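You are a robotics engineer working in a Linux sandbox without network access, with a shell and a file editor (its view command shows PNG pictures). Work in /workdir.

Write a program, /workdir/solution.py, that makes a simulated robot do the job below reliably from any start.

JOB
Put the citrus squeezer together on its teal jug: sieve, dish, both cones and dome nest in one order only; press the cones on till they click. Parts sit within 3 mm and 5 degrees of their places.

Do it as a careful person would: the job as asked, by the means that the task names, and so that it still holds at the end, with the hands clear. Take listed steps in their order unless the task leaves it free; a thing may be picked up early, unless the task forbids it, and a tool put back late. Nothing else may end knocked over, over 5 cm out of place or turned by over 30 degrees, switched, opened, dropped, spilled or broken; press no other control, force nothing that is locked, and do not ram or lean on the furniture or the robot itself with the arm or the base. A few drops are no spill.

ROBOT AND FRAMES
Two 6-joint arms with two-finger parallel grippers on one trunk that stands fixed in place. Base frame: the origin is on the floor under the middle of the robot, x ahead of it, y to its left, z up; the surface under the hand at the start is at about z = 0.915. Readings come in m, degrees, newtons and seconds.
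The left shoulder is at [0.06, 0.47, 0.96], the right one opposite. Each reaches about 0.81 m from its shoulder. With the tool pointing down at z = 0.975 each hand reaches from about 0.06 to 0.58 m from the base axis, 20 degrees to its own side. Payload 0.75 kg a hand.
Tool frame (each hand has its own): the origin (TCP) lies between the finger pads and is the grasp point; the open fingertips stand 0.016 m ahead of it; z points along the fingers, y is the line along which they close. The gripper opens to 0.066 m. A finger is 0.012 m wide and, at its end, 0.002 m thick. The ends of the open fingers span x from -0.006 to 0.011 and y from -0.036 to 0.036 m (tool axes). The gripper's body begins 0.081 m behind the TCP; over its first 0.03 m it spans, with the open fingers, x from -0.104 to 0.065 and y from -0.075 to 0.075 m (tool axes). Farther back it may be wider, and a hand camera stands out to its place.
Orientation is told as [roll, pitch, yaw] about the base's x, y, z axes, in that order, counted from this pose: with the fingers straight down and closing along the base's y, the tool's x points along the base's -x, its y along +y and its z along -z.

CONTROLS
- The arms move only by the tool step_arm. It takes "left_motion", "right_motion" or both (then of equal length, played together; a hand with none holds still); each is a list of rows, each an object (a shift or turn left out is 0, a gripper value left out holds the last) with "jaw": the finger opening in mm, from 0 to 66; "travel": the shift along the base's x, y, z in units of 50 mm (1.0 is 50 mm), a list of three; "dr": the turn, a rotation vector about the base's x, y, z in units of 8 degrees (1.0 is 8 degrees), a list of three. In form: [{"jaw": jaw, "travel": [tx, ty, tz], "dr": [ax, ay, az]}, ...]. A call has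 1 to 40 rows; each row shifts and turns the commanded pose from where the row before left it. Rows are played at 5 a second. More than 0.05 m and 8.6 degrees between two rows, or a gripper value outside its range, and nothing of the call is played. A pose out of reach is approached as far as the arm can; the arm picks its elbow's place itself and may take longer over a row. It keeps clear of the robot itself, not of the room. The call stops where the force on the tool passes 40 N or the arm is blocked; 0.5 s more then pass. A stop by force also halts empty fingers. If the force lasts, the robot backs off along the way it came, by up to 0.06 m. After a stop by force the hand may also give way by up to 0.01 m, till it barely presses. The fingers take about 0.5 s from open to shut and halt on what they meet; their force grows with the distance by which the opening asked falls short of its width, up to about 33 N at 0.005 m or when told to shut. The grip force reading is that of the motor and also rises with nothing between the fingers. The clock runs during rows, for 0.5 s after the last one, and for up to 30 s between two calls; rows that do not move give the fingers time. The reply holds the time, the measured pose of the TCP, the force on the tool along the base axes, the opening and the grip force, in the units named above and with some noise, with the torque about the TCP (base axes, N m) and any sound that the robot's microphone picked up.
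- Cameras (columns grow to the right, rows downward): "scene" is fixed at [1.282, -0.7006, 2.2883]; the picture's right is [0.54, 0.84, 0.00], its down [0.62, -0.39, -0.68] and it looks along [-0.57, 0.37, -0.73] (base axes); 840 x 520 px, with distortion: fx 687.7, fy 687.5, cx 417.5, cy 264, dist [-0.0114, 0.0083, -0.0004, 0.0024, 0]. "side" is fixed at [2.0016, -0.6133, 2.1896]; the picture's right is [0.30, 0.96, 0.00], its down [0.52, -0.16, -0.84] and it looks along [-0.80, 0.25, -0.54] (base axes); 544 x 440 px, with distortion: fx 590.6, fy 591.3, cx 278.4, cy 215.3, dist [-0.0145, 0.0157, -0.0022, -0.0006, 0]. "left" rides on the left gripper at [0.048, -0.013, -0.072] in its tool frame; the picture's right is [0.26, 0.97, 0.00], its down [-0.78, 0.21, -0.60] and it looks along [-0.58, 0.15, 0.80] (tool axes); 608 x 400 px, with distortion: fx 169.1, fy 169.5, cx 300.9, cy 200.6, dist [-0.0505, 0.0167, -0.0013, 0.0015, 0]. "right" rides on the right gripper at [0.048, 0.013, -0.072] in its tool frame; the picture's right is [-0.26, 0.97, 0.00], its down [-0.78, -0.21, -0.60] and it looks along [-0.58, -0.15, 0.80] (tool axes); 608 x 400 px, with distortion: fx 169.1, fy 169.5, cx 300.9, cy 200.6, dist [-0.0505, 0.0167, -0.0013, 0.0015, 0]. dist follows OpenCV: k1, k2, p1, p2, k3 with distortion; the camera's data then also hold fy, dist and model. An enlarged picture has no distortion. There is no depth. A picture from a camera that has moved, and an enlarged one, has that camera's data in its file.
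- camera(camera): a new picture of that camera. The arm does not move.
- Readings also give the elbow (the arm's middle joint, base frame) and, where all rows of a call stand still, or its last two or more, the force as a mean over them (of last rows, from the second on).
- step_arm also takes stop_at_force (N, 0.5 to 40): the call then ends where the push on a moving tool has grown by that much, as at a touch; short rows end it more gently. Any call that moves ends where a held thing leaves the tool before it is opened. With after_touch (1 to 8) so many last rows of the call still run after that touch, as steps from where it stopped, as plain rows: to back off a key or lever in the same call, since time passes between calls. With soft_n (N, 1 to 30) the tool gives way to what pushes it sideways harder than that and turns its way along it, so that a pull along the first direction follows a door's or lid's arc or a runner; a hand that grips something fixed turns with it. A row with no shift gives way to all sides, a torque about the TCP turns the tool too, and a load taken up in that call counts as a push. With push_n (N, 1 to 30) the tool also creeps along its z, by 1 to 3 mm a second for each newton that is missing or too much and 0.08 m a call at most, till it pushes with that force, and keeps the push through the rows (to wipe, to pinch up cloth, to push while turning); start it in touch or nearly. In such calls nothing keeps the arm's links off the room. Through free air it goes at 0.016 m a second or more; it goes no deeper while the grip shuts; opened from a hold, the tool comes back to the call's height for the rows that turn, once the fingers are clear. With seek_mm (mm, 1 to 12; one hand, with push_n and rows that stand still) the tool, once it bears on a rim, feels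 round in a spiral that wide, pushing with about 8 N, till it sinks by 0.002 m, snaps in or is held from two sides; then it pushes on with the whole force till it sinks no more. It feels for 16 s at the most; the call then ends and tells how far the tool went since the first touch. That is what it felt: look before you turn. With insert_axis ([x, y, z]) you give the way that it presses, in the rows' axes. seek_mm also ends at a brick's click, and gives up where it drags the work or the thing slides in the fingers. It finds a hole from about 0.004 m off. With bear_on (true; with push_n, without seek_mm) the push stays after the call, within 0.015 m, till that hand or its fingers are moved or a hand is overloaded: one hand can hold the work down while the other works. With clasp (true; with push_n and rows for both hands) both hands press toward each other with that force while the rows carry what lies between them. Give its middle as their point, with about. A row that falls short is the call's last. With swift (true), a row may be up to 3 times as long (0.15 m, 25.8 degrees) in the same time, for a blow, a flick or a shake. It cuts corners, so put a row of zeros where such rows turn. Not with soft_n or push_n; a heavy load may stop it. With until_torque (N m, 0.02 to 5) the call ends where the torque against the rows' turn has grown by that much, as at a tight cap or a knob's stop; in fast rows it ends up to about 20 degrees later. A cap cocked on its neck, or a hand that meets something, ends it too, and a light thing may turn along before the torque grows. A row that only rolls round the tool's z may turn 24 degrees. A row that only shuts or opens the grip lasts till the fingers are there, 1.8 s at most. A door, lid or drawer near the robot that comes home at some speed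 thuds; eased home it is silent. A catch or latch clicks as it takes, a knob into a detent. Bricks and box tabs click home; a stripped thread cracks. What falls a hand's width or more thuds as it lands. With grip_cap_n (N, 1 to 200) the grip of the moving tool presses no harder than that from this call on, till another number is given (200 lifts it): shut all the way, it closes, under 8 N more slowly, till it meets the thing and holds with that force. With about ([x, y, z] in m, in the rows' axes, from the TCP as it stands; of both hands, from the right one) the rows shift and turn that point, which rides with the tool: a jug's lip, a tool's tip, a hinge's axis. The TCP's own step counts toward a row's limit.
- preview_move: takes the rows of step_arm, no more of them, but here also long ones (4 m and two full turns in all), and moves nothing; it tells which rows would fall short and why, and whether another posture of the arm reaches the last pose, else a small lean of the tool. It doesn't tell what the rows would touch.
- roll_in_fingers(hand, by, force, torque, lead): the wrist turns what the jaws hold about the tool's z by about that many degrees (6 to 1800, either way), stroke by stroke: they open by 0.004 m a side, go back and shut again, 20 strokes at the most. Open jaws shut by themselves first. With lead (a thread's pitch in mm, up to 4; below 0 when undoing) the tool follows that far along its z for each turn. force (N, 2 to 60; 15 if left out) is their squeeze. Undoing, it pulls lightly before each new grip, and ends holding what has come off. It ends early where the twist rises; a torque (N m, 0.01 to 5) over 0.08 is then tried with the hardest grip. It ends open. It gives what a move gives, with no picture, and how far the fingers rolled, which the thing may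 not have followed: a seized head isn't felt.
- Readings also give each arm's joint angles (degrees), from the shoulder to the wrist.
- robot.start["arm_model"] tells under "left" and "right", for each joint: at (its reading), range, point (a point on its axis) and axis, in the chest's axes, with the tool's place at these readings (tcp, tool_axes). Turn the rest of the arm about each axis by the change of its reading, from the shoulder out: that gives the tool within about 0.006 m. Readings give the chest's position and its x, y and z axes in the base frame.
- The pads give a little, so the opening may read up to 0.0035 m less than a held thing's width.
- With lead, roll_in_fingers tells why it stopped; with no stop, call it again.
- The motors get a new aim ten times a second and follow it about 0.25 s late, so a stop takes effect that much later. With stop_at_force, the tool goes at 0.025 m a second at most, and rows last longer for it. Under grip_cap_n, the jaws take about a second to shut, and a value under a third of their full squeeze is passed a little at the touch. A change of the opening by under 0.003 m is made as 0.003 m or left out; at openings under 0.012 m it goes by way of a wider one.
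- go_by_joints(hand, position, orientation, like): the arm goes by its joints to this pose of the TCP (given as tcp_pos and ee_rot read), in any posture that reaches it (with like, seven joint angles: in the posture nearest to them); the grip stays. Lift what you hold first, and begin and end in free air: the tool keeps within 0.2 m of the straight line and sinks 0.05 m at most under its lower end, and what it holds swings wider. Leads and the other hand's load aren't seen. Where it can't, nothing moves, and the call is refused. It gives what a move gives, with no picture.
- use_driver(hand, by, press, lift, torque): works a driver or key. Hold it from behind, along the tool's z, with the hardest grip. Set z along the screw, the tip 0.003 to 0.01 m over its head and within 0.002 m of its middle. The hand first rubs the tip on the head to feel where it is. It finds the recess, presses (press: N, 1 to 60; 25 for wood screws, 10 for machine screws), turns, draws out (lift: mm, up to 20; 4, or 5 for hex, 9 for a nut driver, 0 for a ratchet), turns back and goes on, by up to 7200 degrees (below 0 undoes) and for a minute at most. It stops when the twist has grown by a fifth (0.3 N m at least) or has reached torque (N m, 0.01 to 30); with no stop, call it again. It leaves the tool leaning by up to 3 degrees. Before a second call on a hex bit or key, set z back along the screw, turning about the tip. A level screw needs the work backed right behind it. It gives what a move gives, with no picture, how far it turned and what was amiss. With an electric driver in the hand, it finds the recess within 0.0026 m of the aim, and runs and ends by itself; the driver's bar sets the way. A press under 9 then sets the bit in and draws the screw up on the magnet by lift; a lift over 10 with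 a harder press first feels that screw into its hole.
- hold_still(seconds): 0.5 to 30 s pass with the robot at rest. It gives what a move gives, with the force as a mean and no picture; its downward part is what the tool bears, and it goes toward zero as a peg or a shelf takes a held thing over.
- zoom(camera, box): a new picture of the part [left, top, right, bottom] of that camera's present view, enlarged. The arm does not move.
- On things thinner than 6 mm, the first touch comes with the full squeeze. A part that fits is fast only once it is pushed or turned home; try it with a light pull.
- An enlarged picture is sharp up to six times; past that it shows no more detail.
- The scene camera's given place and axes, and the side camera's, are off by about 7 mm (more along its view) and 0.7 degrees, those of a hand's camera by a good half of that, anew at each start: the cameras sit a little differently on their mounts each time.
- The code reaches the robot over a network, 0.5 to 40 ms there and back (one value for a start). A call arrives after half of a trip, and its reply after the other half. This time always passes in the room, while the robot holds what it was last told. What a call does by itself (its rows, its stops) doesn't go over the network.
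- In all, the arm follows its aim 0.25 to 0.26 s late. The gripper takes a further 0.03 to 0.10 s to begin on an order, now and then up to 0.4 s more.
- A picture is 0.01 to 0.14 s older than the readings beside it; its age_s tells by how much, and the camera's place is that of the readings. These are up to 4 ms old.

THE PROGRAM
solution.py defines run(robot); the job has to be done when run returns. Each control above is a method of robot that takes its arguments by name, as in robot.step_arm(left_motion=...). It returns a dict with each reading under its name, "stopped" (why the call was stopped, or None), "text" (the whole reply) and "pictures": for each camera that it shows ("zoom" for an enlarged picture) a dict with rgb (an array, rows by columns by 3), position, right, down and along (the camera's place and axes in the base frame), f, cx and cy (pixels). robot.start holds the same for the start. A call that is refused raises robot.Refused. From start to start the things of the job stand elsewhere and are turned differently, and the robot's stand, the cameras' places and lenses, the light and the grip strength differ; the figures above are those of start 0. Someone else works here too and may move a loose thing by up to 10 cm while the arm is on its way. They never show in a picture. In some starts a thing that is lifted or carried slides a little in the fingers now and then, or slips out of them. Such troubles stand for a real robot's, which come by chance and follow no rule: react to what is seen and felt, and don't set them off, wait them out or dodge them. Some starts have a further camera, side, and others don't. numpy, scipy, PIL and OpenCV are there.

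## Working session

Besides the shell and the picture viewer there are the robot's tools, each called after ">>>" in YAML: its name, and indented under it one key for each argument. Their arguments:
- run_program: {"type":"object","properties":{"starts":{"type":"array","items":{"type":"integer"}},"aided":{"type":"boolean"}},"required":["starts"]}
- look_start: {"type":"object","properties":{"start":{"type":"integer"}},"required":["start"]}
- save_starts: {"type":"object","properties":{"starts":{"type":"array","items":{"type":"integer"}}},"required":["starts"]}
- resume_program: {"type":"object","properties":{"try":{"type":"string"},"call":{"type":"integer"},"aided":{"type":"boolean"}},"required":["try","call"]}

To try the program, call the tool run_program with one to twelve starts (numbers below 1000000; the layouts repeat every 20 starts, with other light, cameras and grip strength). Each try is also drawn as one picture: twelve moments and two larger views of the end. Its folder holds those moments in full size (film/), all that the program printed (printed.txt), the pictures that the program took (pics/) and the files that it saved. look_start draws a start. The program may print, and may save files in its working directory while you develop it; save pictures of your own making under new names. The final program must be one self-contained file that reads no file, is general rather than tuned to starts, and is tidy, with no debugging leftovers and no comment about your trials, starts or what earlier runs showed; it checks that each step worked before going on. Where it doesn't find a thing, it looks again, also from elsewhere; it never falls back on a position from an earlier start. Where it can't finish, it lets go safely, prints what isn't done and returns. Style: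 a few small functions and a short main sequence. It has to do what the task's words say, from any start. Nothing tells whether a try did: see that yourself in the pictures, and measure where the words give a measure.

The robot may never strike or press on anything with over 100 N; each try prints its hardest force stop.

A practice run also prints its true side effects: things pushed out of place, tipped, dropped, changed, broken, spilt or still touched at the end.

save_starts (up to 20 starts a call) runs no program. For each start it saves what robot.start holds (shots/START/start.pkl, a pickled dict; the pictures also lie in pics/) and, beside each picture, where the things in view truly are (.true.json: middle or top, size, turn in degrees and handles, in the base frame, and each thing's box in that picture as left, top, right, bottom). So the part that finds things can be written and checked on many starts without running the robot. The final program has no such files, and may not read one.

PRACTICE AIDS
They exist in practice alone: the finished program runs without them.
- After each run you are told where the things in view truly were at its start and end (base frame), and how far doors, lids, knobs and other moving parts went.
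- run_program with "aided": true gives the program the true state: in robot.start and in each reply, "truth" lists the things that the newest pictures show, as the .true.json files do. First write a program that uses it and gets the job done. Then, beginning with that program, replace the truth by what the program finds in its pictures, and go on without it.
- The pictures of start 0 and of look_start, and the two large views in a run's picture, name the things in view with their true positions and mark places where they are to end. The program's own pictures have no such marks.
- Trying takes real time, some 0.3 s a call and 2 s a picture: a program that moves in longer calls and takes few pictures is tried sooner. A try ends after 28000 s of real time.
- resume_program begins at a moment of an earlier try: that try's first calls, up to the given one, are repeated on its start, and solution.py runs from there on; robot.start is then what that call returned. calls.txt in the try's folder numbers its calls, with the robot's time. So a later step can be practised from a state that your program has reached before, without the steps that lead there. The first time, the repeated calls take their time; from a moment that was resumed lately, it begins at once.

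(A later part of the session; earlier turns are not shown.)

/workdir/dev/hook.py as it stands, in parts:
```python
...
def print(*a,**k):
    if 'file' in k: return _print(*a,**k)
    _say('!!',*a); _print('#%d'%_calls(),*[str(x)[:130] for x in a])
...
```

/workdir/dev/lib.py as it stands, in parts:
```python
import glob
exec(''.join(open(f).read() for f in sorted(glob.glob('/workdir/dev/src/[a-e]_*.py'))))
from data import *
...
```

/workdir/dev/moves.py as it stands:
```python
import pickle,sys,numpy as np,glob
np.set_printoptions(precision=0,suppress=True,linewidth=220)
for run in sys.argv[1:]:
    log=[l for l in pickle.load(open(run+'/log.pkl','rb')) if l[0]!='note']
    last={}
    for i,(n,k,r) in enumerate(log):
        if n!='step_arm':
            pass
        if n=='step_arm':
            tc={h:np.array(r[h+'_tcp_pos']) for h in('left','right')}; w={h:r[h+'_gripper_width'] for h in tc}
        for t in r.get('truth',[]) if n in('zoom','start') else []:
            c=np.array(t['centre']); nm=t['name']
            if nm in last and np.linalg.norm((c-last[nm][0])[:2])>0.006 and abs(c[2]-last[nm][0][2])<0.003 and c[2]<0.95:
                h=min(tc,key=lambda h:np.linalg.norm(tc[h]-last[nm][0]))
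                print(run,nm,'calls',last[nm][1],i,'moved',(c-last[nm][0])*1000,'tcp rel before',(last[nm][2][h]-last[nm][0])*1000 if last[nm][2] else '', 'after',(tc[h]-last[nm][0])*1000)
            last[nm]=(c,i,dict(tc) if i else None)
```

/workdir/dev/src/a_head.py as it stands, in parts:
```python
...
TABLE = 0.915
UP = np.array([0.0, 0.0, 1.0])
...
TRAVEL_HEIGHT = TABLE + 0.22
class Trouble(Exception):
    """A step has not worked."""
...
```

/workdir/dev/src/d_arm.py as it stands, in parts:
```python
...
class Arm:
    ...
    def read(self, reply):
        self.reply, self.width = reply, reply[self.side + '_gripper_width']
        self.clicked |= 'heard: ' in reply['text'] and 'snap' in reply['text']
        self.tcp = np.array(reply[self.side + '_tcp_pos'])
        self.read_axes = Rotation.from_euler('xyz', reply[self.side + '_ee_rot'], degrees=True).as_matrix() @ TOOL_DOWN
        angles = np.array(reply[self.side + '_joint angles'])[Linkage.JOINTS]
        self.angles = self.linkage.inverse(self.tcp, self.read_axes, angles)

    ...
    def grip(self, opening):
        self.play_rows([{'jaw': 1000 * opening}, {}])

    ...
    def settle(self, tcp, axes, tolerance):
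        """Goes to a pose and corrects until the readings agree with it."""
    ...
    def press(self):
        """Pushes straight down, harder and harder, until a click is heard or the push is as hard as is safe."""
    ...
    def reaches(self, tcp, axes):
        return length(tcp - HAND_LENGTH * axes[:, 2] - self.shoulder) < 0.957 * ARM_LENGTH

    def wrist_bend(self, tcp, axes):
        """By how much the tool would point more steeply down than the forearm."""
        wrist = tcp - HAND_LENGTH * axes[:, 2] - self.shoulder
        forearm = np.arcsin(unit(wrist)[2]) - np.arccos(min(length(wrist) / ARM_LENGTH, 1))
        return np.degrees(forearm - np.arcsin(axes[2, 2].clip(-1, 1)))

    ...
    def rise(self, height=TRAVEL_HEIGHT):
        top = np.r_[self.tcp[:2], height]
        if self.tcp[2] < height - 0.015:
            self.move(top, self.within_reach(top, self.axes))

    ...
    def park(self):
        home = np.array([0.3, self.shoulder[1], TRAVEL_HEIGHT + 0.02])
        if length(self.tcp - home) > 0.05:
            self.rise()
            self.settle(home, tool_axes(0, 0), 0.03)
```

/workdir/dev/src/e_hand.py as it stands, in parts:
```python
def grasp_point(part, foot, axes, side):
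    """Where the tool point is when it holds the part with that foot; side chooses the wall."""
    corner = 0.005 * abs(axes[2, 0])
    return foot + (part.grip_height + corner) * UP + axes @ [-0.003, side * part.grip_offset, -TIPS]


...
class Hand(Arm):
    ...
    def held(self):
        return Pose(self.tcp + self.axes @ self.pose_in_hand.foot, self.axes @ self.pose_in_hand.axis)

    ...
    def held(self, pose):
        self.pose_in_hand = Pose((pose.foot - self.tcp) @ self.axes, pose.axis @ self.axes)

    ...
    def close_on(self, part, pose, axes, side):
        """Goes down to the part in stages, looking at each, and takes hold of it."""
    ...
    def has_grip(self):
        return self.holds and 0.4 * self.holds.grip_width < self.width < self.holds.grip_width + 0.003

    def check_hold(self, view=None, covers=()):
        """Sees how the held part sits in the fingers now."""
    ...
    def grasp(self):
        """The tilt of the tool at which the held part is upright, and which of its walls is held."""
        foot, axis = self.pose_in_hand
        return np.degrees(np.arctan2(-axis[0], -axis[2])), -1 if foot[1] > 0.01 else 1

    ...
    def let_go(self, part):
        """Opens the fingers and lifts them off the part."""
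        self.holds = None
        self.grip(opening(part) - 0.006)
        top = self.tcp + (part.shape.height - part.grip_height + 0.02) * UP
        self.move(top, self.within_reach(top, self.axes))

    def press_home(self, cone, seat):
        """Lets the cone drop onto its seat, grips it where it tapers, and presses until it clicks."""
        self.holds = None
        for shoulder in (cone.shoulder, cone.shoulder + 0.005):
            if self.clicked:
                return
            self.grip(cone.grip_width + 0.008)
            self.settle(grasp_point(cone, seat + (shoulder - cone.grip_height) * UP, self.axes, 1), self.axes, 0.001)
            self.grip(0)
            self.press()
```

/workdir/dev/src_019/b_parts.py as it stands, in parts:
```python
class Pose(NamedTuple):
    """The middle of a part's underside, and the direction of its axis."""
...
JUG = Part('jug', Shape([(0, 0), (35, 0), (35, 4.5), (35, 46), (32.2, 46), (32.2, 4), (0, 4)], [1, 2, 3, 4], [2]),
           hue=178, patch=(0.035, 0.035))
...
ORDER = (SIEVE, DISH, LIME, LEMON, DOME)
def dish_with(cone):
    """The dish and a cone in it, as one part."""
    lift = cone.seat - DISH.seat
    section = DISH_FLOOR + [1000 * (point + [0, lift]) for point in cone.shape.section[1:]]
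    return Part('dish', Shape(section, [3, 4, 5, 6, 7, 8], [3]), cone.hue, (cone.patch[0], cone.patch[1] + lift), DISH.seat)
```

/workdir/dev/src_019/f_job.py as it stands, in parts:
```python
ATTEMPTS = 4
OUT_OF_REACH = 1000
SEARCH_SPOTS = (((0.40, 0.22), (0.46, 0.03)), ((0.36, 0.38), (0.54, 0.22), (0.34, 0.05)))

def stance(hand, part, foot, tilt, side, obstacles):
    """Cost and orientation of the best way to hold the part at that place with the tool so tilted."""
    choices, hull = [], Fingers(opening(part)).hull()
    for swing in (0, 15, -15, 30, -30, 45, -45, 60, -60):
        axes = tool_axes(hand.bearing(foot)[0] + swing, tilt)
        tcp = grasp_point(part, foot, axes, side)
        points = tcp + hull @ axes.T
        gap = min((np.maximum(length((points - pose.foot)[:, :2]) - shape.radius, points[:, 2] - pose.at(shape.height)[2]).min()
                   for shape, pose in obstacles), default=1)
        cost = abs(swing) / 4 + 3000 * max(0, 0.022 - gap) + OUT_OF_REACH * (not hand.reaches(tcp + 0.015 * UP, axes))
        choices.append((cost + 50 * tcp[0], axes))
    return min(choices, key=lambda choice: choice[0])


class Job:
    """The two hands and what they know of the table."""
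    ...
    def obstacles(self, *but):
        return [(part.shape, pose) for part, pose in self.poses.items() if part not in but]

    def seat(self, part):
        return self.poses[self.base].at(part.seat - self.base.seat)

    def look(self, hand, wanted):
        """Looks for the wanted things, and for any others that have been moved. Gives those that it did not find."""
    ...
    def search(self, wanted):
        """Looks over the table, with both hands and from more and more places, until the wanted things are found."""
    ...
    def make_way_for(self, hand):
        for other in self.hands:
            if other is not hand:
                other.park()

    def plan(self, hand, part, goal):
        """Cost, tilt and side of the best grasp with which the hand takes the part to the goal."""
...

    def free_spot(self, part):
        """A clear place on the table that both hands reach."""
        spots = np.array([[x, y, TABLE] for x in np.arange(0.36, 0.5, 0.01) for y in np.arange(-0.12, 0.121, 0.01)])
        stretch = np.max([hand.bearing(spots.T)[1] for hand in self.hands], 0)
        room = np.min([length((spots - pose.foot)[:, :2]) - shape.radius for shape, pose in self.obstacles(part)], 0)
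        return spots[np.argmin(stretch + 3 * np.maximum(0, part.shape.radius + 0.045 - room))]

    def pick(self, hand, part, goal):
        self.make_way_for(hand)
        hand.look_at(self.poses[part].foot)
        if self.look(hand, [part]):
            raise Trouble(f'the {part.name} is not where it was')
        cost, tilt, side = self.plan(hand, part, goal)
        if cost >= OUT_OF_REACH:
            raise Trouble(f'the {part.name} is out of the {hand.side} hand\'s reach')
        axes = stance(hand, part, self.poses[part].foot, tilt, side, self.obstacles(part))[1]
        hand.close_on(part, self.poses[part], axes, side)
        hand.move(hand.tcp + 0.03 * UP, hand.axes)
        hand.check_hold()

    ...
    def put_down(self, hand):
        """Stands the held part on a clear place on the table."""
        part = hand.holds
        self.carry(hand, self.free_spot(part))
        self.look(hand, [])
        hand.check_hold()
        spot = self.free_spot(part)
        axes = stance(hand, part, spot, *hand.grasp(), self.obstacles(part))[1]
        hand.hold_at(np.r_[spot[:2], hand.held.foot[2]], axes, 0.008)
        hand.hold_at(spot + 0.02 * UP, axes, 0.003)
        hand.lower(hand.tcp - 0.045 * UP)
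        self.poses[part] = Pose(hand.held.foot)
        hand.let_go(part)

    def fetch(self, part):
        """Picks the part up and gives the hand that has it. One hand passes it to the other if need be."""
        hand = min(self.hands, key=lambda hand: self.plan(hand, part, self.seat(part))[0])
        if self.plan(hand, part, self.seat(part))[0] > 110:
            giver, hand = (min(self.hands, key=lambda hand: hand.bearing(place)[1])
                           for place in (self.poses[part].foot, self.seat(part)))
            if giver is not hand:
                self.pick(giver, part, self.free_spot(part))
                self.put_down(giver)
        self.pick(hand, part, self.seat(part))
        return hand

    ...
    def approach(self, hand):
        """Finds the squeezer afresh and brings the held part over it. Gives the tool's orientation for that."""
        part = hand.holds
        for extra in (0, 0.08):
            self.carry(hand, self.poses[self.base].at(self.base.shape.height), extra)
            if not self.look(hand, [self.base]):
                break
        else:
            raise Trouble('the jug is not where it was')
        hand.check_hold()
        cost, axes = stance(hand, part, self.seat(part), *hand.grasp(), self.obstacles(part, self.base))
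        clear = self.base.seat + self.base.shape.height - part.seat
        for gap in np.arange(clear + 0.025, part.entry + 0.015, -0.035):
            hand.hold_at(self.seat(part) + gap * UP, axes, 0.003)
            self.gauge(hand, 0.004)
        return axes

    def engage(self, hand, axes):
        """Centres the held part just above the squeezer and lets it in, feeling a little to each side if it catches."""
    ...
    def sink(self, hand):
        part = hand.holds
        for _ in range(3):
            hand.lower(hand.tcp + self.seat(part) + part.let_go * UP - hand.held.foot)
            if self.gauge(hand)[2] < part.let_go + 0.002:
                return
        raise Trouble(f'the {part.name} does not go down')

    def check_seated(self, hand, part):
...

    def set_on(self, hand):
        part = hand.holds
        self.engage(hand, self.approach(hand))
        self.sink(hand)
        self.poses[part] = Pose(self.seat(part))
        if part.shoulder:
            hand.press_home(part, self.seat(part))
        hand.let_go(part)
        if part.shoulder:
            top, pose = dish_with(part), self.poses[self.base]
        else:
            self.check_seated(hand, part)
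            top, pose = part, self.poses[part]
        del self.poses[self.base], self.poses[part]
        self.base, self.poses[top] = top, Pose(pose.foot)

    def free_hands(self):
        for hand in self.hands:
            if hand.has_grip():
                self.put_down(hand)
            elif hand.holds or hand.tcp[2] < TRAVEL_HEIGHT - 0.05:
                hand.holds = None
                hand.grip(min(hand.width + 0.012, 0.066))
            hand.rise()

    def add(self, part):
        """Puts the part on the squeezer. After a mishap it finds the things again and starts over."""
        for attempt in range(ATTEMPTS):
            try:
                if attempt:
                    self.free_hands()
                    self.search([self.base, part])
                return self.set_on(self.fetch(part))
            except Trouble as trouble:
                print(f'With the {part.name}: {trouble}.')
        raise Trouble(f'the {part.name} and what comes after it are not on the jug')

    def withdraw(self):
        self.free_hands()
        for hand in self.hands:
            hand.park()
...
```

```bash
cd /workdir; python - <<'E'
def sub(f,a,b):
    s=open(f).read(); assert s.count(a)==1,(f,a,s.count(a)); open(f,'w').write(s.replace(a,b))
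A,D,H,J=['dev/src/'+n for n in('a_head.py','d_arm.py','e_hand.py','f_job.py')]
sub(H,"""            if self.clicked:
                return
            self.grip(cone.grip_width + 0.008)
            self.settle(grasp_point(cone, seat + (shoulder - cone.grip_height) * UP, self.axes, 1), self.axes, 0.001)
            self.grip(0)
            self.press()
""","""            if not self.clicked:
                self.grip(cone.grip_width + 0.008)
                self.settle(grasp_point(replace(cone, grip_height=shoulder), seat, self.axes, 1), self.axes, 0.001)
                self.grip(0)
                self.press()
        if not self.clicked:
            raise Trouble(f'the {cone.name} did not click')
""")
sub(J,"ATTEMPTS = 4\nOUT_OF_REACH = 1000\n","ATTEMPTS = 6\nAWKWARD, OUT_OF_REACH = 110, 1000       # costs of a grasp\n")
sub(J,"""        cost = abs(swing) / 4 + 3000 * max(0, 0.022 - gap) + OUT_OF_REACH * (not hand.reaches(tcp + 0.015 * UP, axes))
        choices.append((cost + 50 * tcp[0], axes))
""","""        cost = abs(swing) / 4 + 50 * tcp[0] + 3000 * max(0, 0.022 - gap) + 2 * max(0, 22 - hand.wrist_bend(tcp, axes))
        choices.append((cost + OUT_OF_REACH * (not hand.reaches(tcp + 0.015 * UP, axes)), axes))
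""")
sub(J,"""    def pick(self, hand, part, goal):
        self.make_way_for(hand)
""","""    def aim(self, hand, part, goal):
        \"\"\"Looks at the part once more, and gives the tool's orientation and the side for taking it to the goal.\"\"\"
        self.make_way_for(hand)
""")
sub(J,"""        axes = stance(hand, part, self.poses[part].foot, tilt, side, self.obstacles(part))[1]
        hand.close_on(part, self.poses[part], axes, side)
""","""        return stance(hand, part, self.poses[part].foot, tilt, side, self.obstacles(part))[1], side

    def pick(self, hand, part, goal):
        axes, side = self.aim(hand, part, goal)
        hand.close_on(part, self.poses[part], axes, side)
""")
sub(J,"""        self.look(hand, [])
        hand.check_hold()
""","""        self.look(hand, [])
        with suppress(Trouble):
            hand.check_hold()
        if not hand.has_grip():
            raise Trouble(f'the {part.name} has left the fingers')
""")
sub(J,"""        hand = min(self.hands, key=lambda hand: self.plan(hand, part, self.seat(part))[0])
        if self.plan(hand, part, self.seat(part))[0] > 110:
""","""        hand = self.best_hand(part)
        if self.plan(hand, part, self.seat(part))[0] > AWKWARD:
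""")
sub(J,"""    def free_spot(self, part):
""","""    def best_hand(self, part):
        return min(self.hands, key=lambda hand: self.plan(hand, part, self.seat(part))[0])

    def free_spot(self, part):
""")
sub(J,"""        clear = self.base.seat + self.base.shape.height - part.seat
""","""        if cost >= OUT_OF_REACH and not hand.reaches(self.seat(part), axes):
            raise Trouble(f'the jug is out of the {hand.side} hand\\'s reach')
        clear = self.base.seat + self.base.shape.height - part.seat
""")
s=open(J).read()
s=s[:s.index("    def set_on(self, hand):")]+'''    def set_on(self, hand):
        part = hand.holds
        self.engage(hand, self.approach(hand))
        self.sink(hand)
        self.poses[part] = Pose(self.seat(part))
        if part.shoulder:
            hand.press_home(part, self.seat(part))
        hand.let_go(part)
        if not part.shoulder:
            self.check_seated(hand, part)

    def press_again(self, cone):
        """Presses home a cone that stands loose on the squeezer."""
        hand = self.best_hand(cone)
        axes, side = self.aim(hand, cone, self.seat(cone))
        hand.close_on(replace(cone, grip_height=cone.shoulder), self.poses[cone], axes, side)
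        self.poses[self.base] = Pose(hand.held.foot - (cone.seat - self.base.seat) * UP)
        hand.press_home(cone, self.seat(cone))
        hand.let_go(cone)

    def is_loose_on_top(self, part):
        return self.poses[part].foot[2] > TABLE + 0.025

    def free_hands(self):
        for hand in self.hands:
            if hand.has_grip() and not hand.clicked:
                self.put_down(hand)
            elif hand.holds or hand.tcp[2] < TRAVEL_HEIGHT - 0.05:
                hand.holds = None
                hand.grip(min(hand.width + 0.012, 0.066))
            hand.rise()

    def take_up(self, part):
        """After a mishap, finds out how the things stand and goes on from there."""
        self.free_hands()
        if part.shoulder and any(hand.clicked for hand in self.hands):
            return
        self.search([part])
        if not self.is_loose_on_top(part):
            self.search([self.base])
        elif part.shoulder:
            return self.press_again(part)
        self.set_on(self.fetch(part))

    def add(self, part):
        """Puts the part on the squeezer, whose new top it then is."""
        for hand in self.hands:
            hand.clicked = False
        for attempt in range(ATTEMPTS):
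            try:
                self.take_up(part) if attempt else self.set_on(self.fetch(part))
                break
            except Trouble as trouble:
                print(f'With the {part.name}: {trouble}.')
        else:
            raise Trouble(f'the {part.name} could not be put on')
        below, own = self.poses.pop(self.base), self.poses.pop(part)
        self.base, foot = (dish_with(part), below.foot) if part.shoulder else (part, own.foot)
        self.poses[self.base] = Pose(foot)

    def withdraw(self):
        """Stands down whatever is still held and takes both hands clear."""
        for _ in range(ATTEMPTS):
            with suppress(Trouble):
                self.free_hands()
                return self.make_way_for(None)


def run(robot):
    job, left_to_do = Job(robot), list(ORDER)
    try:
        job.search([JUG, *ORDER])
        for part in ORDER:
            job.add(part)
            left_to_do.remove(part)
    except Trouble as trouble:
        print(f'Stopped: {trouble}. Not on the jug:', ', '.join(part.name for part in left_to_do))
    job.withdraw()
'''
s=s.replace("""        if cost >= OUT_OF_REACH and not hand.reaches(self.seat(part), axes):
""","""        if not hand.reaches(grasp_point(part, self.seat(part), axes, hand.grasp()[1]) - 0.03 * axes[:, 2], axes) and cost >= OUT_OF_REACH:
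""")
open(J,'w').write(s)
E
grep -n "cost >= OUT" -B2 -A3 dev/src/f_job.py
```

```text
94-            raise Trouble(f'the {part.name} is not where it was')
95-        cost, tilt, side = self.plan(hand, part, goal)
96:        if cost >= OUT_OF_REACH:
97-            raise Trouble(f'the {part.name} is out of the {hand.side} hand\'s reach')
98-        return stance(hand, part, self.poses[part].foot, tilt, side, self.obstacles(part))[1], side
99-
--
160-        hand.check_hold()
161-        cost, axes = stance(hand, part, self.seat(part), *hand.grasp(), self.obstacles(part, self.base))
162:        if not hand.reaches(grasp_point(part, self.seat(part), axes, hand.grasp()[1]) - 0.03 * axes[:, 2], axes) and cost >= OUT_OF_REACH:
163-            raise Trouble(f'the jug is out of the {hand.side} hand\'s reach')
164-        clear = self.base.seat + self.base.shape.height - part.seat
165-        for gap in np.arange(clear + 0.025, part.entry + 0.015, -0.035):
```

```bash
cd /workdir; python - <<'E'
def sub(f,a,b):
    s=open(f).read(); assert s.count(a)==1,(f,a,s.count(a)); open(f,'w').write(s.replace(a,b))
A,D,H,J=['dev/src/'+n for n in('a_head.py','d_arm.py','e_hand.py','f_job.py')]
s=open(J).read()
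a=s.index("        cost, axes = stance(hand, part, self.seat(part), *hand.grasp()"); b=s.index("        clear = self.base.seat")
s=s[:a]+"        axes = stance(hand, part, self.seat(part), *hand.grasp(), self.obstacles(part, self.base))[1]\n"+s[b:]
open(J,'w').write(s)
sub(J,"""                self.free_hands()
                return self.make_way_for(None)
""","""                self.free_hands()
                for hand in self.hands:
                    hand.park()
                return
""")
sub(J,"""    except Trouble as trouble:
        print(f'Stopped""","""    except (Trouble, robot.Refused) as trouble:
        print(f'Stopped""")
sub(J,"""                self.take_up(part) if attempt else self.set_on(self.fetch(part))
                break
""","""                if attempt:
                    self.take_up(part)
                else:
                    self.set_on(self.fetch(part))
                break
""")
E
cat dev/rec.py; sh dev/build.sh; python -c "import solution"
```

```text
import pickle, time
class Rec:
    """dev-only wrapper that logs every call"""
    def __init__(s, robot):
        s._r=robot; s.start=robot.start; s.Refused=robot.Refused; s.log=[('start',{},robot.start)]
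    def __getattr__(s,name):
        f=getattr(s._r,name)
        def g(**k):
            r=f(**k); s.log.append((name,k,r)); return r
        return g
    def note(s,**k): s.log.append(('note',k,{}))
    def save(s): pickle.dump(s.log,open('log.pkl','wb'))
```

>>> run_program:
  starts: [15,16,17,18,19,25,28,29,41,42,43,46]
  aided: true

```text
start 15: the program ran to its end; ended at 376 s after 394 calls; force stops 0; side effects: none; picture: runs/020_start15/film.png
truly, at the start (base frame, m): teal squeezer jug middle [0.426, -0.188, 0.938], turned -172.0 degrees; white pulp sieve middle [0.314, -0.171, 0.925], turned 47.0 degrees; orange pip dish middle [0.418, 0.185, 0.929], turned -92.0 degrees; clear dome middle [0.427, 0.004, 0.946], turned 120.0 degrees; green lime cone middle [0.301, 0.176, 0.932], turned 122.0 degrees; yellow lemon cone middle [0.392, 0.311, 0.94], turned 118.0 degrees; lemon middle [0.671, -0.07, 0.98], turned -48.0 degrees; lemon middle [0.678, -0.127, 0.955], turned -73.0 degrees
truly, at the end (base frame, m): teal squeezer jug middle [0.428, -0.187, 0.938], turned -172.0 degrees; white pulp sieve middle [0.428, -0.187, 0.964], turned 41.0 degrees; orange pip dish middle [0.429, -0.187, 0.982], turned -132.0 degrees; clear dome middle [0.428, -0.187, 1.013], turned 106.0 degrees; green lime cone middle [0.429, -0.187, 0.991], turned 97.0 degrees; yellow lemon cone middle [0.429, -0.187, 0.999], turned 153.0 degrees; lemon flesh middle [0.633, -0.498, 0.958], slid to 0.0 (shut 0.0, open 0.02); lemon half middle [0.633, -0.498, 0.94], turned -90.0 degrees; shot glass middle [0.66, 0.421, 0.953], turned -70.0 degrees; lemon plate middle [0.65, -0.545, 0.925], turned -90.0 degrees; measuring cup middle [0.661, 0.628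, 0.958], turned 68.0 degrees; shot glass middle [0.665, 0.35, 0.953], turned -70.0 degrees
truly, parts that move: lemon flesh slides from 0 (shut) to 20 (open) mm: 0 at the start, 0 to 0 on the way, 0 at the end
#29 With the sieve: lost sight of the sieve.

start 16: the program ran to its end; ended at 259 s after 293 calls; force stops 0; side effects: none; picture: runs/020_start16/film.png
truly, at the start (base frame, m): teal squeezer jug middle [0.486, -0.028, 0.938], turned -178.0 degrees; white pulp sieve middle [0.489, -0.149, 0.925], turned 121.0 degrees; orange pip dish middle [0.407, 0.22, 0.929], turned -81.0 degrees; clear dome middle [0.332, -0.084, 0.946], turned 133.0 degrees; green lime cone middle [0.363, -0.183, 0.932], turned 99.0 degrees; yellow lemon cone middle [0.378, 0.096, 0.94], turned -161.0 degrees; lemon middle [0.671, -0.12, 0.98], turned -48.0 degrees; juicer reamer middle [0.667, 0.073, 0.978], turned -100.0 degrees; lemon middle [0.678, -0.177, 0.955], turned -73.0 degrees
truly, at the end (base frame, m): teal squeezer jug middle [0.485, -0.027, 0.938], turned -178.0 degrees; white pulp sieve middle [0.484, -0.027, 0.964], turned 130.0 degrees; orange pip dish middle [0.484, -0.027, 0.982], turned -94.0 degrees; clear dome middle [0.484, -0.027, 1.013], turned 125.0 degrees; green lime cone middle [0.484, -0.027, 0.991], turned 87.0 degrees; yellow lemon cone middle [0.484, -0.027, 0.999], turned -176.0 degrees; lemon flesh middle [0.633, -0.548, 0.958], slid to 0.0 (shut 0.0, open 0.02); lemon half middle [0.633, -0.548, 0.94], turned -90.0 degrees; measuring cup middle [0.661, 0.578, 0.958], turned 68.0 degrees; shot glass middle [0.66, 0.371, 0.953], turned -70.0 degrees; lemon plate middle [0.65, -0.595, 0.925], turned -90.0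 degrees
truly, parts that move: lemon flesh slides from 0 (shut) to 20 (open) mm: 0 at the start, 0 to 0 on the way, 0 at the end
#159 slide lime cone [-1.2  0.5 -0.4] 7 deg

start 17: the program ran to its end; ended at 270 s after 259 calls; force stops 0; side effects: none; picture: runs/020_start17/film.png
truly, at the start (base frame, m): teal squeezer jug middle [0.432, 0.09, 0.938], turned -110.0 degrees; white pulp sieve middle [0.483, -0.077, 0.925], turned -105.0 degrees; orange pip dish middle [0.329, 0.036, 0.929], turned -180.0 degrees; clear dome middle [0.393, -0.268, 0.946], turned 116.0 degrees; green lime cone middle [0.441, -0.153, 0.932], turned -97.0 degrees; yellow lemon cone middle [0.354, 0.218, 0.94], turned -116.0 degrees; lemon middle [0.671, -0.119, 0.98], turned -48.0 degrees; juicer reamer middle [0.667, 0.073, 0.978], turned -100.0 degrees; shot glass middle [0.665, 0.3, 0.953], turned -70.0 degrees; juicer bowl middle [0.666, 0.073, 0.938], turned -100.0 degrees; lemon middle [0.678, -0.177, 0.955], turned -73.0 degrees; shot glass middle [0.66, 0.371, 0.953], turned -70.0 degrees; lemon bowl middle [0.682, -0.176, 0.957], turned -77.0 degrees
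truly, at the end (base frame, m): teal squeezer jug middle [0.431, 0.09, 0.938], turned -110.0 degrees; white pulp sieve middle [0.431, 0.09, 0.964], turned -66.0 degrees; orange pip dish middle [0.43, 0.091, 0.982], turned -167.0 degrees; clear dome middle [0.393, -0.268, 0.946], turned 116.0 degrees; green lime cone middle [0.441, -0.153, 0.932], turned -97.0 degrees; yellow lemon cone middle [0.354, 0.218, 0.94], turned -116.0 degrees; lemon flesh middle [0.633, -0.548, 0.958], slid to 0.0 (shut 0.0, open 0.02); lemon half middle [0.633, -0.548, 0.94], turned -90.0 degrees; measuring cup middle [0.661, 0.578, 0.958], turned 68.0 degrees; shot glass middle [0.66, 0.371, 0.953], turned -70.0 degrees; lemon plate middle [0.65, -0.595, 0.925], turned -90.0 degrees
truly, parts that move: lemon flesh slides from 0 (shut) to 20 (open) mm: 0 at the start, 0 to 0 on the way, 0 at the end
#43 slide sieve [-2.2 -1.5  2. ] 1 deg
#147 With the lime cone: lost sight of the lime cone.
#169 With the lime cone: lost sight of the lime cone.
#191 With the lime cone: lost sight of the lime cone.
#213 With the lime cone: lost sight of the lime cone.
#235 With the lime cone: lost sight of the lime cone.
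#256 With the lime cone: lost sight of the lime cone.
#256 Stopped: the lime cone could not be put on. Not on the jug: lime cone, lemon cone, dome

start 18: the program ran to its end; ended at 327 s after 357 calls; force stops 0; side effects: none; picture: runs/020_start18/film.png
truly, at the start (base frame, m): teal squeezer jug middle [0.43, -0.075, 0.938], turned 79.0 degrees; white pulp sieve middle [0.375, -0.213, 0.925], turned 66.0 degrees; orange pip dish middle [0.471, 0.133, 0.929], turned -75.0 degrees; clear dome middle [0.316, 0.133, 0.946], turned 156.0 degrees; green lime cone middle [0.486, -0.248, 0.932], turned 56.0 degrees; yellow lemon cone middle [0.494, 0.017, 0.94], turned -115.0 degrees; lemon middle [0.671, -0.12, 0.98], turned -48.0 degrees; lemon middle [0.678, -0.177, 0.955], turned -73.0 degrees; lemon bowl middle [0.682, -0.176, 0.957], turned -77.0 degrees; lemon middle [0.695, -0.23, 0.978], turned -80.0 degrees; measuring cup middle [0.661, 0.578, 0.958], turned 68.0 degrees
truly, at the end (base frame, m): teal squeezer jug middle [0.43, -0.074, 0.938], turned 78.0 degrees; white pulp sieve middle [0.43, -0.073, 0.964], turned 77.0 degrees; orange pip dish middle [0.43, -0.073, 0.982], turned -67.0 degrees; clear dome middle [0.43, -0.072, 1.013], turned 135.0 degrees; green lime cone middle [0.43, -0.073, 0.991], turned 74.0 degrees; yellow lemon cone middle [0.43, -0.073, 0.999], turned -110.0 degrees; lemon flesh middle [0.633, -0.548, 0.958], slid to 0.0 (shut 0.0, open 0.02); lemon half middle [0.633, -0.548, 0.94], turned -90.0 degrees; measuring cup middle [0.661, 0.578, 0.958], turned 68.0 degrees; shot glass middle [0.66, 0.371, 0.953], turned -70.0 degrees; lemon plate middle [0.65, -0.595, 0.925], turned -90.0 degrees
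truly, parts that move: lemon flesh slides from 0 (shut) to 20 (open) mm: 0 at the start, 0 to 0 on the way, 0 at the end
#27 With the sieve: lost sight of the sieve.

start 19: the program ran to its end; ended at 296 s after 310 calls; force stops 0; side effects: none; picture: runs/020_start19/film.png
truly, at the start (base frame, m): teal squeezer jug middle [0.409, -0.028, 0.938], turned 122.0 degrees; white pulp sieve middle [0.435, -0.166, 0.925], turned -94.0 degrees; orange pip dish middle [0.51, 0.052, 0.929], turned 86.0 degrees; clear dome middle [0.304, -0.028, 0.946], turned -78.0 degrees; green lime cone middle [0.496, -0.288, 0.932], turned -16.0 degrees; yellow lemon cone middle [0.419, 0.14, 0.94], turned 71.0 degrees; lemon middle [0.671, -0.119, 0.98], turned -48.0 degrees; lemon middle [0.678, -0.177, 0.955], turned -73.0 degrees; juicer reamer middle [0.667, 0.073, 0.978], turned -100.0 degrees; lemon bowl middle [0.682, -0.176, 0.957], turned -77.0 degrees; lemon middle [0.695, -0.23, 0.978], turned -80.0 degrees; juicer bowl middle [0.666, 0.073, 0.938], turned -100.0 degrees
truly, at the end (base frame, m): teal squeezer jug middle [0.41, -0.026, 0.938], turned 123.0 degrees; white pulp sieve middle [0.411, -0.026, 0.964], turned -127.0 degrees; orange pip dish middle [0.411, -0.026, 0.982], turned 73.0 degrees; clear dome middle [0.411, -0.025, 1.013], turned -85.0 degrees; green lime cone middle [0.411, -0.026, 0.991], turned 15.0 degrees; yellow lemon cone middle [0.411, -0.026, 0.999], turned 57.0 degrees; lemon flesh middle [0.633, -0.548, 0.958], slid to 0.0 (shut 0.0, open 0.02); lemon half middle [0.633, -0.548, 0.94], turned -90.0 degrees; measuring cup middle [0.661, 0.578, 0.958], turned 68.0 degrees; shot glass middle [0.66, 0.371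, 0.953], turned -70.0 degrees; lemon plate middle [0.65, -0.595, 0.925], turned -90.0 degrees
truly, parts that move: lemon flesh slides from 0 (shut) to 20 (open) mm: 0 at the start, 0 to 0 on the way, 0 at the end
#34 With the sieve: lost sight of the sieve.

start 25: the program ran to its end; ended at 423 s after 439 calls; force stops 0; side effects: none; picture: runs/020_start25/film.png
truly, at the start (base frame, m): teal squeezer jug middle [0.333, -0.158, 0.938], turned -19.0 degrees; white pulp sieve middle [0.458, -0.11, 0.925], turned 114.0 degrees; orange pip dish middle [0.486, 0.1, 0.929], turned -47.0 degrees; clear dome middle [0.337, -0.024, 0.946], turned -101.0 degrees; green lime cone middle [0.455, 0.211, 0.932], turned -177.0 degrees; yellow lemon cone middle [0.384, 0.08, 0.94], turned -115.0 degrees; lemon middle [0.671, -0.119, 0.98], turned -48.0 degrees; measuring cup middle [0.661, 0.578, 0.958], turned 68.0 degrees; lemon middle [0.678, -0.177, 0.955], turned -73.0 degrees
truly, at the end (base frame, m): teal squeezer jug middle [0.333, -0.158, 0.938], turned -19.0 degrees; white pulp sieve middle [0.332, -0.158, 0.964], turned 102.0 degrees; orange pip dish middle [0.332, -0.157, 0.982], turned -131.0 degrees; clear dome middle [0.331, -0.158, 1.013], turned -120.0 degrees; green lime cone middle [0.332, -0.157, 0.991], turned 103.0 degrees; yellow lemon cone middle [0.332, -0.157, 0.999], turned -170.0 degrees; lemon flesh middle [0.633, -0.548, 0.958], slid to 0.0 (shut 0.0, open 0.02); lemon half middle [0.633, -0.548, 0.94], turned -90.0 degrees; measuring cup middle [0.661, 0.578, 0.958], turned 68.0 degrees; shot glass middle [0.66, 0.371, 0.953], turned -70.0 degrees; lemon plate middle [0.65, -0.595, 0.925], turned -90.0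 degrees
truly, parts that move: lemon flesh slides from 0 (shut) to 20 (open) mm: 0 at the start, 0 to 0 on the way, 0 at the end

start 28: the program ran to its end; ended at 318 s after 362 calls; force stops 0; side effects: none; picture: runs/020_start28/film.png
truly, at the start (base frame, m): teal squeezer jug middle [0.486, -0.069, 0.938], turned 107.0 degrees; white pulp sieve middle [0.448, -0.249, 0.925], turned -74.0 degrees; orange pip dish middle [0.456, 0.083, 0.929], turned -43.0 degrees; clear dome middle [0.342, -0.051, 0.946], turned -140.0 degrees; green lime cone middle [0.31, -0.171, 0.932], turned -72.0 degrees; yellow lemon cone middle [0.361, 0.12, 0.94], turned 115.0 degrees; lemon middle [0.671, -0.12, 0.98], turned -48.0 degrees; lemon middle [0.678, -0.177, 0.955], turned -73.0 degrees; lemon bowl middle [0.682, -0.176, 0.957], turned -77.0 degrees; lemon middle [0.695, -0.23, 0.978], turned -80.0 degrees; juicer reamer middle [0.667, 0.073, 0.978], turned -100.0 degrees
truly, at the end (base frame, m): teal squeezer jug middle [0.489, -0.068, 0.938], turned 108.0 degrees; white pulp sieve middle [0.488, -0.068, 0.964], turned -67.0 degrees; orange pip dish middle [0.489, -0.068, 0.982], turned -66.0 degrees; clear dome middle [0.488, -0.068, 1.013], turned -154.0 degrees; green lime cone middle [0.489, -0.068, 0.991], turned -96.0 degrees; yellow lemon cone middle [0.489, -0.068, 0.999], turned 105.0 degrees; lemon flesh middle [0.633, -0.548, 0.958], slid to 0.0 (shut 0.0, open 0.02); lemon half middle [0.633, -0.548, 0.94], turned -90.0 degrees; measuring cup middle [0.661, 0.578, 0.958], turned 68.0 degrees; shot glass middle [0.66, 0.371, 0.953], turned -70.0 degrees; lemon plate middle [0.65, -0.595, 0.925], turned -90.0 degrees
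truly, parts that move: lemon flesh slides from 0 (shut) to 20 (open) mm: 0 at the start, 0 to 0 on the way, 0 at the end
#149 slide dish [ 0.2 -0.5 -5.3] 1 deg
#263 slide lemon cone [ 1.1  0.8 -1.3] 5 deg

start 29: the program ran to its end; ended at 334 s after 389 calls; force stops 0; side effects: none; picture: runs/020_start29/film.png
truly, at the start (base frame, m): teal squeezer jug middle [0.475, 0.102, 0.938], turned -53.0 degrees; white pulp sieve middle [0.551, -0.017, 0.925], turned 180.0 degrees; orange pip dish middle [0.482, 0.276, 0.929], turned 161.0 degrees; clear dome middle [0.347, 0.072, 0.946], turned -36.0 degrees; green lime cone middle [0.414, -0.141, 0.932], turned -171.0 degrees; yellow lemon cone middle [0.379, 0.206, 0.94], turned -63.0 degrees
truly, at the end (base frame, m): teal squeezer jug middle [0.475, 0.102, 0.938], turned -54.0 degrees; white pulp sieve middle [0.475, 0.101, 0.964], turned -166.0 degrees; orange pip dish middle [0.475, 0.102, 0.982], turned 146.0 degrees; clear dome middle [0.475, 0.101, 1.013], turned -23.0 degrees; green lime cone middle [0.475, 0.102, 0.991], turned -153.0 degrees; yellow lemon cone middle [0.475, 0.102, 0.999], turned -63.0 degrees; lemon flesh middle [0.683, -0.448, 0.958], slid to 0.0 (shut 0.0, open 0.02); lemon half middle [0.683, -0.448, 0.94], turned -90.0 degrees
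truly, parts that move: lemon flesh slides from 0 (shut) to 20 (open) mm: 0 at the start, 0 to 0 on the way, 0 at the end
#224 slide lime cone [-1.6  2.2  2.8] 1 deg

start 41: the program ran to its end; ended at 261 s after 308 calls; force stops 0; side effects: none; picture: runs/020_start41/film.png
truly, at the start (base frame, m): teal squeezer jug middle [0.491, -0.036, 0.938], turned -13.0 degrees; white pulp sieve middle [0.41, -0.317, 0.925], turned 63.0 degrees; orange pip dish middle [0.354, 0.038, 0.929], turned -120.0 degrees; clear dome middle [0.503, -0.151, 0.946], turned -1.0 degrees; green lime cone middle [0.412, -0.149, 0.932], turned 36.0 degrees; yellow lemon cone middle [0.41, 0.212, 0.94], turned 120.0 degrees; juicer reamer middle [0.667, 0.023, 0.978], turned -100.0 degrees; lemon middle [0.671, -0.169, 0.98], turned -48.0 degrees; juicer bowl middle [0.666, 0.023, 0.938], turned -100.0 degrees
truly, at the end (base frame, m): teal squeezer jug middle [0.492, -0.036, 0.938], turned -13.0 degrees; white pulp sieve middle [0.491, -0.036, 0.964], turned 83.0 degrees; orange pip dish middle [0.491, -0.036, 0.982], turned -136.0 degrees; clear dome middle [0.491, -0.036, 1.013], turned 9.0 degrees; green lime cone middle [0.491, -0.036, 0.991], turned 39.0 degrees; yellow lemon cone middle [0.491, -0.036, 0.999], turned 109.0 degrees; lemon flesh middle [0.633, -0.598, 0.958], slid to 0.0 (shut 0.0, open 0.02); lemon half middle [0.633, -0.598, 0.94], turned -90.0 degrees; measuring cup middle [0.661, 0.528, 0.958], turned 68.0 degrees
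truly, parts that move: lemon flesh slides from 0 (shut) to 20 (open) mm: 0 at the start, 0 to 0 on the way, 0 at the end

start 42: the program ran to its end; ended at 273 s after 307 calls; force stops 0; side effects: none; picture: runs/020_start42/film.png
truly, at the start (base frame, m): teal squeezer jug middle [0.453, -0.054, 0.938], turned -167.0 degrees; white pulp sieve middle [0.489, -0.246, 0.925], turned -71.0 degrees; orange pip dish middle [0.506, 0.124, 0.929], turned 106.0 degrees; clear dome middle [0.385, -0.193, 0.946], turned 97.0 degrees; green lime cone middle [0.343, -0.09, 0.932], turned 151.0 degrees; yellow lemon cone middle [0.379, 0.111, 0.94], turned -67.0 degrees; lemon middle [0.671, -0.17, 0.98], turned -48.0 degrees
truly, at the end (base frame, m): teal squeezer jug middle [0.454, -0.052, 0.938], turned -168.0 degrees; white pulp sieve middle [0.453, -0.052, 0.964], turned -49.0 degrees; orange pip dish middle [0.453, -0.052, 0.982], turned 107.0 degrees; clear dome middle [0.454, -0.052, 1.013], turned 106.0 degrees; green lime cone middle [0.453, -0.052, 0.991], turned -155.0 degrees; yellow lemon cone middle [0.453, -0.052, 0.999], turned -79.0 degrees; lemon flesh middle [0.633, -0.598, 0.958], slid to 0.0 (shut 0.0, open 0.02); lemon half middle [0.633, -0.598, 0.94], turned -90.0 degrees; measuring cup middle [0.661, 0.528, 0.958], turned 68.0 degrees
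truly, parts that move: lemon flesh slides from 0 (shut) to 20 (open) mm: 0 at the start, 0 to 0 on the way, 0 at the end
#280 slide dome [ 0.2  0.2 -3.4] 0 deg

start 43: the program ran to its end; ended at 284 s after 319 calls; force stops 0; side effects: none; picture: runs/020_start43/film.png
truly, at the start (base frame, m): teal squeezer jug middle [0.39, -0.21, 0.938], turned 22.0 degrees; white pulp sieve middle [0.36, -0.396, 0.925], turned 149.0 degrees; orange pip dish middle [0.532, 0.017, 0.929], turned 150.0 degrees; clear dome middle [0.381, -0.1, 0.946], turned 174.0 degrees; green lime cone middle [0.425, -0.018, 0.932], turned 1.0 degrees; yellow lemon cone middle [0.514, -0.169, 0.94], turned 113.0 degrees; lemon middle [0.671, -0.319, 0.98], turned -48.0 degrees; juicer reamer middle [0.667, -0.127, 0.978], turned -100.0 degrees; shot glass middle [0.665, 0.1, 0.953], turned -70.0 degrees; shot glass middle [0.66, 0.171, 0.953], turned -70.0 degrees; juicer bowl middle [0.666, -0.127, 0.938], turned -100.0 degrees
truly, at the end (base frame, m): teal squeezer jug middle [0.39, -0.208, 0.938], turned 25.0 degrees; white pulp sieve middle [0.389, -0.208, 0.964], turned 171.0 degrees; orange pip dish middle [0.388, -0.208, 0.982], turned 132.0 degrees; clear dome middle [0.388, -0.207, 1.013], turned -137.0 degrees; green lime cone middle [0.388, -0.208, 0.991], turned 54.0 degrees; yellow lemon cone middle [0.388, -0.208, 0.999], turned 58.0 degrees; measuring cup middle [0.661, 0.378, 0.958], turned 68.0 degrees; lemon middle [0.695, -0.43, 0.978], turned -80.0 degrees; lemon middle [0.671, -0.319, 0.98], turned -48.0 degrees; lemon middle [0.678, -0.377, 0.955], turned -73.0 degrees; lemon bowl middle [0.682, -0.376, 0.957], turned -77.0 degrees

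start 46: the program ran to its end; ended at 347 s after 375 calls; force stops 0; side effects: none; picture: runs/020_start46/film.png
truly, at the start (base frame, m): teal squeezer jug middle [0.399, -0.181, 0.938], turned -56.0 degrees; white pulp sieve middle [0.515, -0.066, 0.925], turned -154.0 degrees; orange pip dish middle [0.491, 0.172, 0.929], turned -3.0 degrees; clear dome middle [0.383, 0.06, 0.946], turned -151.0 degrees; green lime cone middle [0.503, 0.019, 0.932], turned -79.0 degrees; yellow lemon cone middle [0.496, 0.284, 0.94], turned -8.0 degrees
truly, at the end (base frame, m): teal squeezer jug middle [0.399, -0.179, 0.938], turned -55.0 degrees; white pulp sieve middle [0.399, -0.179, 0.964], turned -171.0 degrees; orange pip dish middle [0.399, -0.178, 0.982], turned 0.0 degrees; clear dome middle [0.398, -0.178, 1.013], turned -169.0 degrees; green lime cone middle [0.399, -0.178, 0.991], turned -104.0 degrees; yellow lemon cone middle [0.399, -0.178, 0.999], turned 10.0 degrees; lemon flesh middle [0.683, -0.498, 0.958], slid to 0.0 (shut 0.0, open 0.02); lemon half middle [0.683, -0.498, 0.94], turned -90.0 degrees
truly, parts that move: lemon flesh slides from 0 (shut) to 20 (open) mm: 0 at the start, 0 to 0 on the way, 0 at the end
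```

```bash
cd /workdir; awk '/pick lime/{f=1} f' runs/020_start17/fits.txt | head -24 | cut -c1-150; ls runs/020_start17 | head -5; python dev/moves.py runs/020_start*
```

```text
#137 pick lime cone right (np.float64(99.58269826805979), 40, 1)
[55 call 142] lemon cone 0.22 [387.4 216.5 902.2] [  1.4  22.5 -12.8] [-0.4  0. ] 15
[56 call 143] lime cone 0.89 [ 447.  -149.8  918. ] [1.  2.2 3. ] [-0.8  0.4] 15
[57 call 147] lime cone 0.20 [ 436.5 -140.2  915.5] [-10.5   9.7  -2.5] [0.2 0.1] 7.5
#147 !! With the lime cone: lost sight of the lime cone.
[59 call 153] dome 0.14 [384.9 122.2 913. ] [-5.1  4.2 -2. ] [ 3.2 -1. ] 15
[60 call 154] dome 0.17 [424.3 140.  921.1] [4.3 2.  6.1] [ 0.4 -0.4] 15
[61 call 155] lime cone 0.57 [ 441.8 -158.4  915.3] [  5.8 -18.4   0.3] [-0.4 -0. ] 15
[63 call 158] dome 0.15 [386.3 121.7 910.7] [-3.7  5.7 -4.3] [ 2.4 -2.6] 15
[64 call 159] dome 0.13 [421.6 142.8 910.9] [ 1.6  6.8 -4.1] [-1.7 -1.2] 15
[65 call 160] dish 0.61 [430.8  88.6 968.8] [ 6.8 -1.4  0.8] [-0.4  0.2] 15
#160 pick lime cone right (np.float64(101.18099294191808), 40, 1)
[67 call 164] lemon cone 0.07 [368.2 184.2 909.3] [-9.8 -1.8 -5.7] [-0.  0.] 15
[68 call 165] lime cone 0.88 [ 446.6 -149.5  917.7] [0.6 0.5 2.7] [-0.7  0.5] 15
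[69 call 169] lime cone 0.17 [ 436.5 -140.   926.5] [-10.1   9.5   8.8] [0.3 0.4] 7.5
#169 !! With the lime cone: lost sight of the lime cone.
[71 call 175] dome 0.17 [389.6 117.8 902.7] [  1.6  -0.2 -12.3] [-1.2 -3.4] 15
[72 call 176] dome 0.16 [415.8 148.4 917.9] [-2.2 10.4  2.9] [ 0.3 -1.7] 15
[73 call 177] lime cone 0.60 [ 440.1 -156.9  914.3] [  6.1 -16.9  -0.7] [-0.5 -0.1] 15
[75 call 180] dome 0.15 [385.  119.8 908. ] [-3.   1.8 -7. ] [ 3.3 -0.7] 15
[76 call 181] dome 0.16 [419.6 146.7 913.7] [ 1.6  8.7 -1.3] [-1.4 -3.1] 15
[77 call 182] dish 0.58 [429.7  88.9 968. ] [ 7.7 -3.1  0. ] [0.1 0. ] 15
#182 pick lime cone right (np.float64(98.35991743867133), 40, 1)
[79 call 186] lemon cone 0.07 [369.1 180.8 905.2] [-8.9 -5.2 -9.8] [-0.1  0. ] 15
calls.txt
film
film.png
fit_001.jpg
fit_003.jpg
runs/020_start15 white pulp sieve calls 25 29 moved [ 18. -48.   0.] tcp rel before [-21. -27. 214.] after [-25.  20.  59.]
runs/020_start18 white pulp sieve calls 23 27 moved [-27. -59.   0.] tcp rel before [-38. -14. 216.] after [-25.  32.  59.]
runs/020_start19 white pulp sieve calls 29 32 moved [-20.   7.   1.] tcp rel before [-14. -20. 213.] after [-22.  28.  60.]
runs/020_start19 white pulp sieve calls 32 34 moved [-59.  21.  -1.] tcp rel before [-2. 21. 59.] after [-15.  29.  36.]
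runs/020_start25 clear dome calls 213 217 moved [-29.  75.   0.] tcp rel before [ 41. -27. 184.] after [87. 26. 51.]
```

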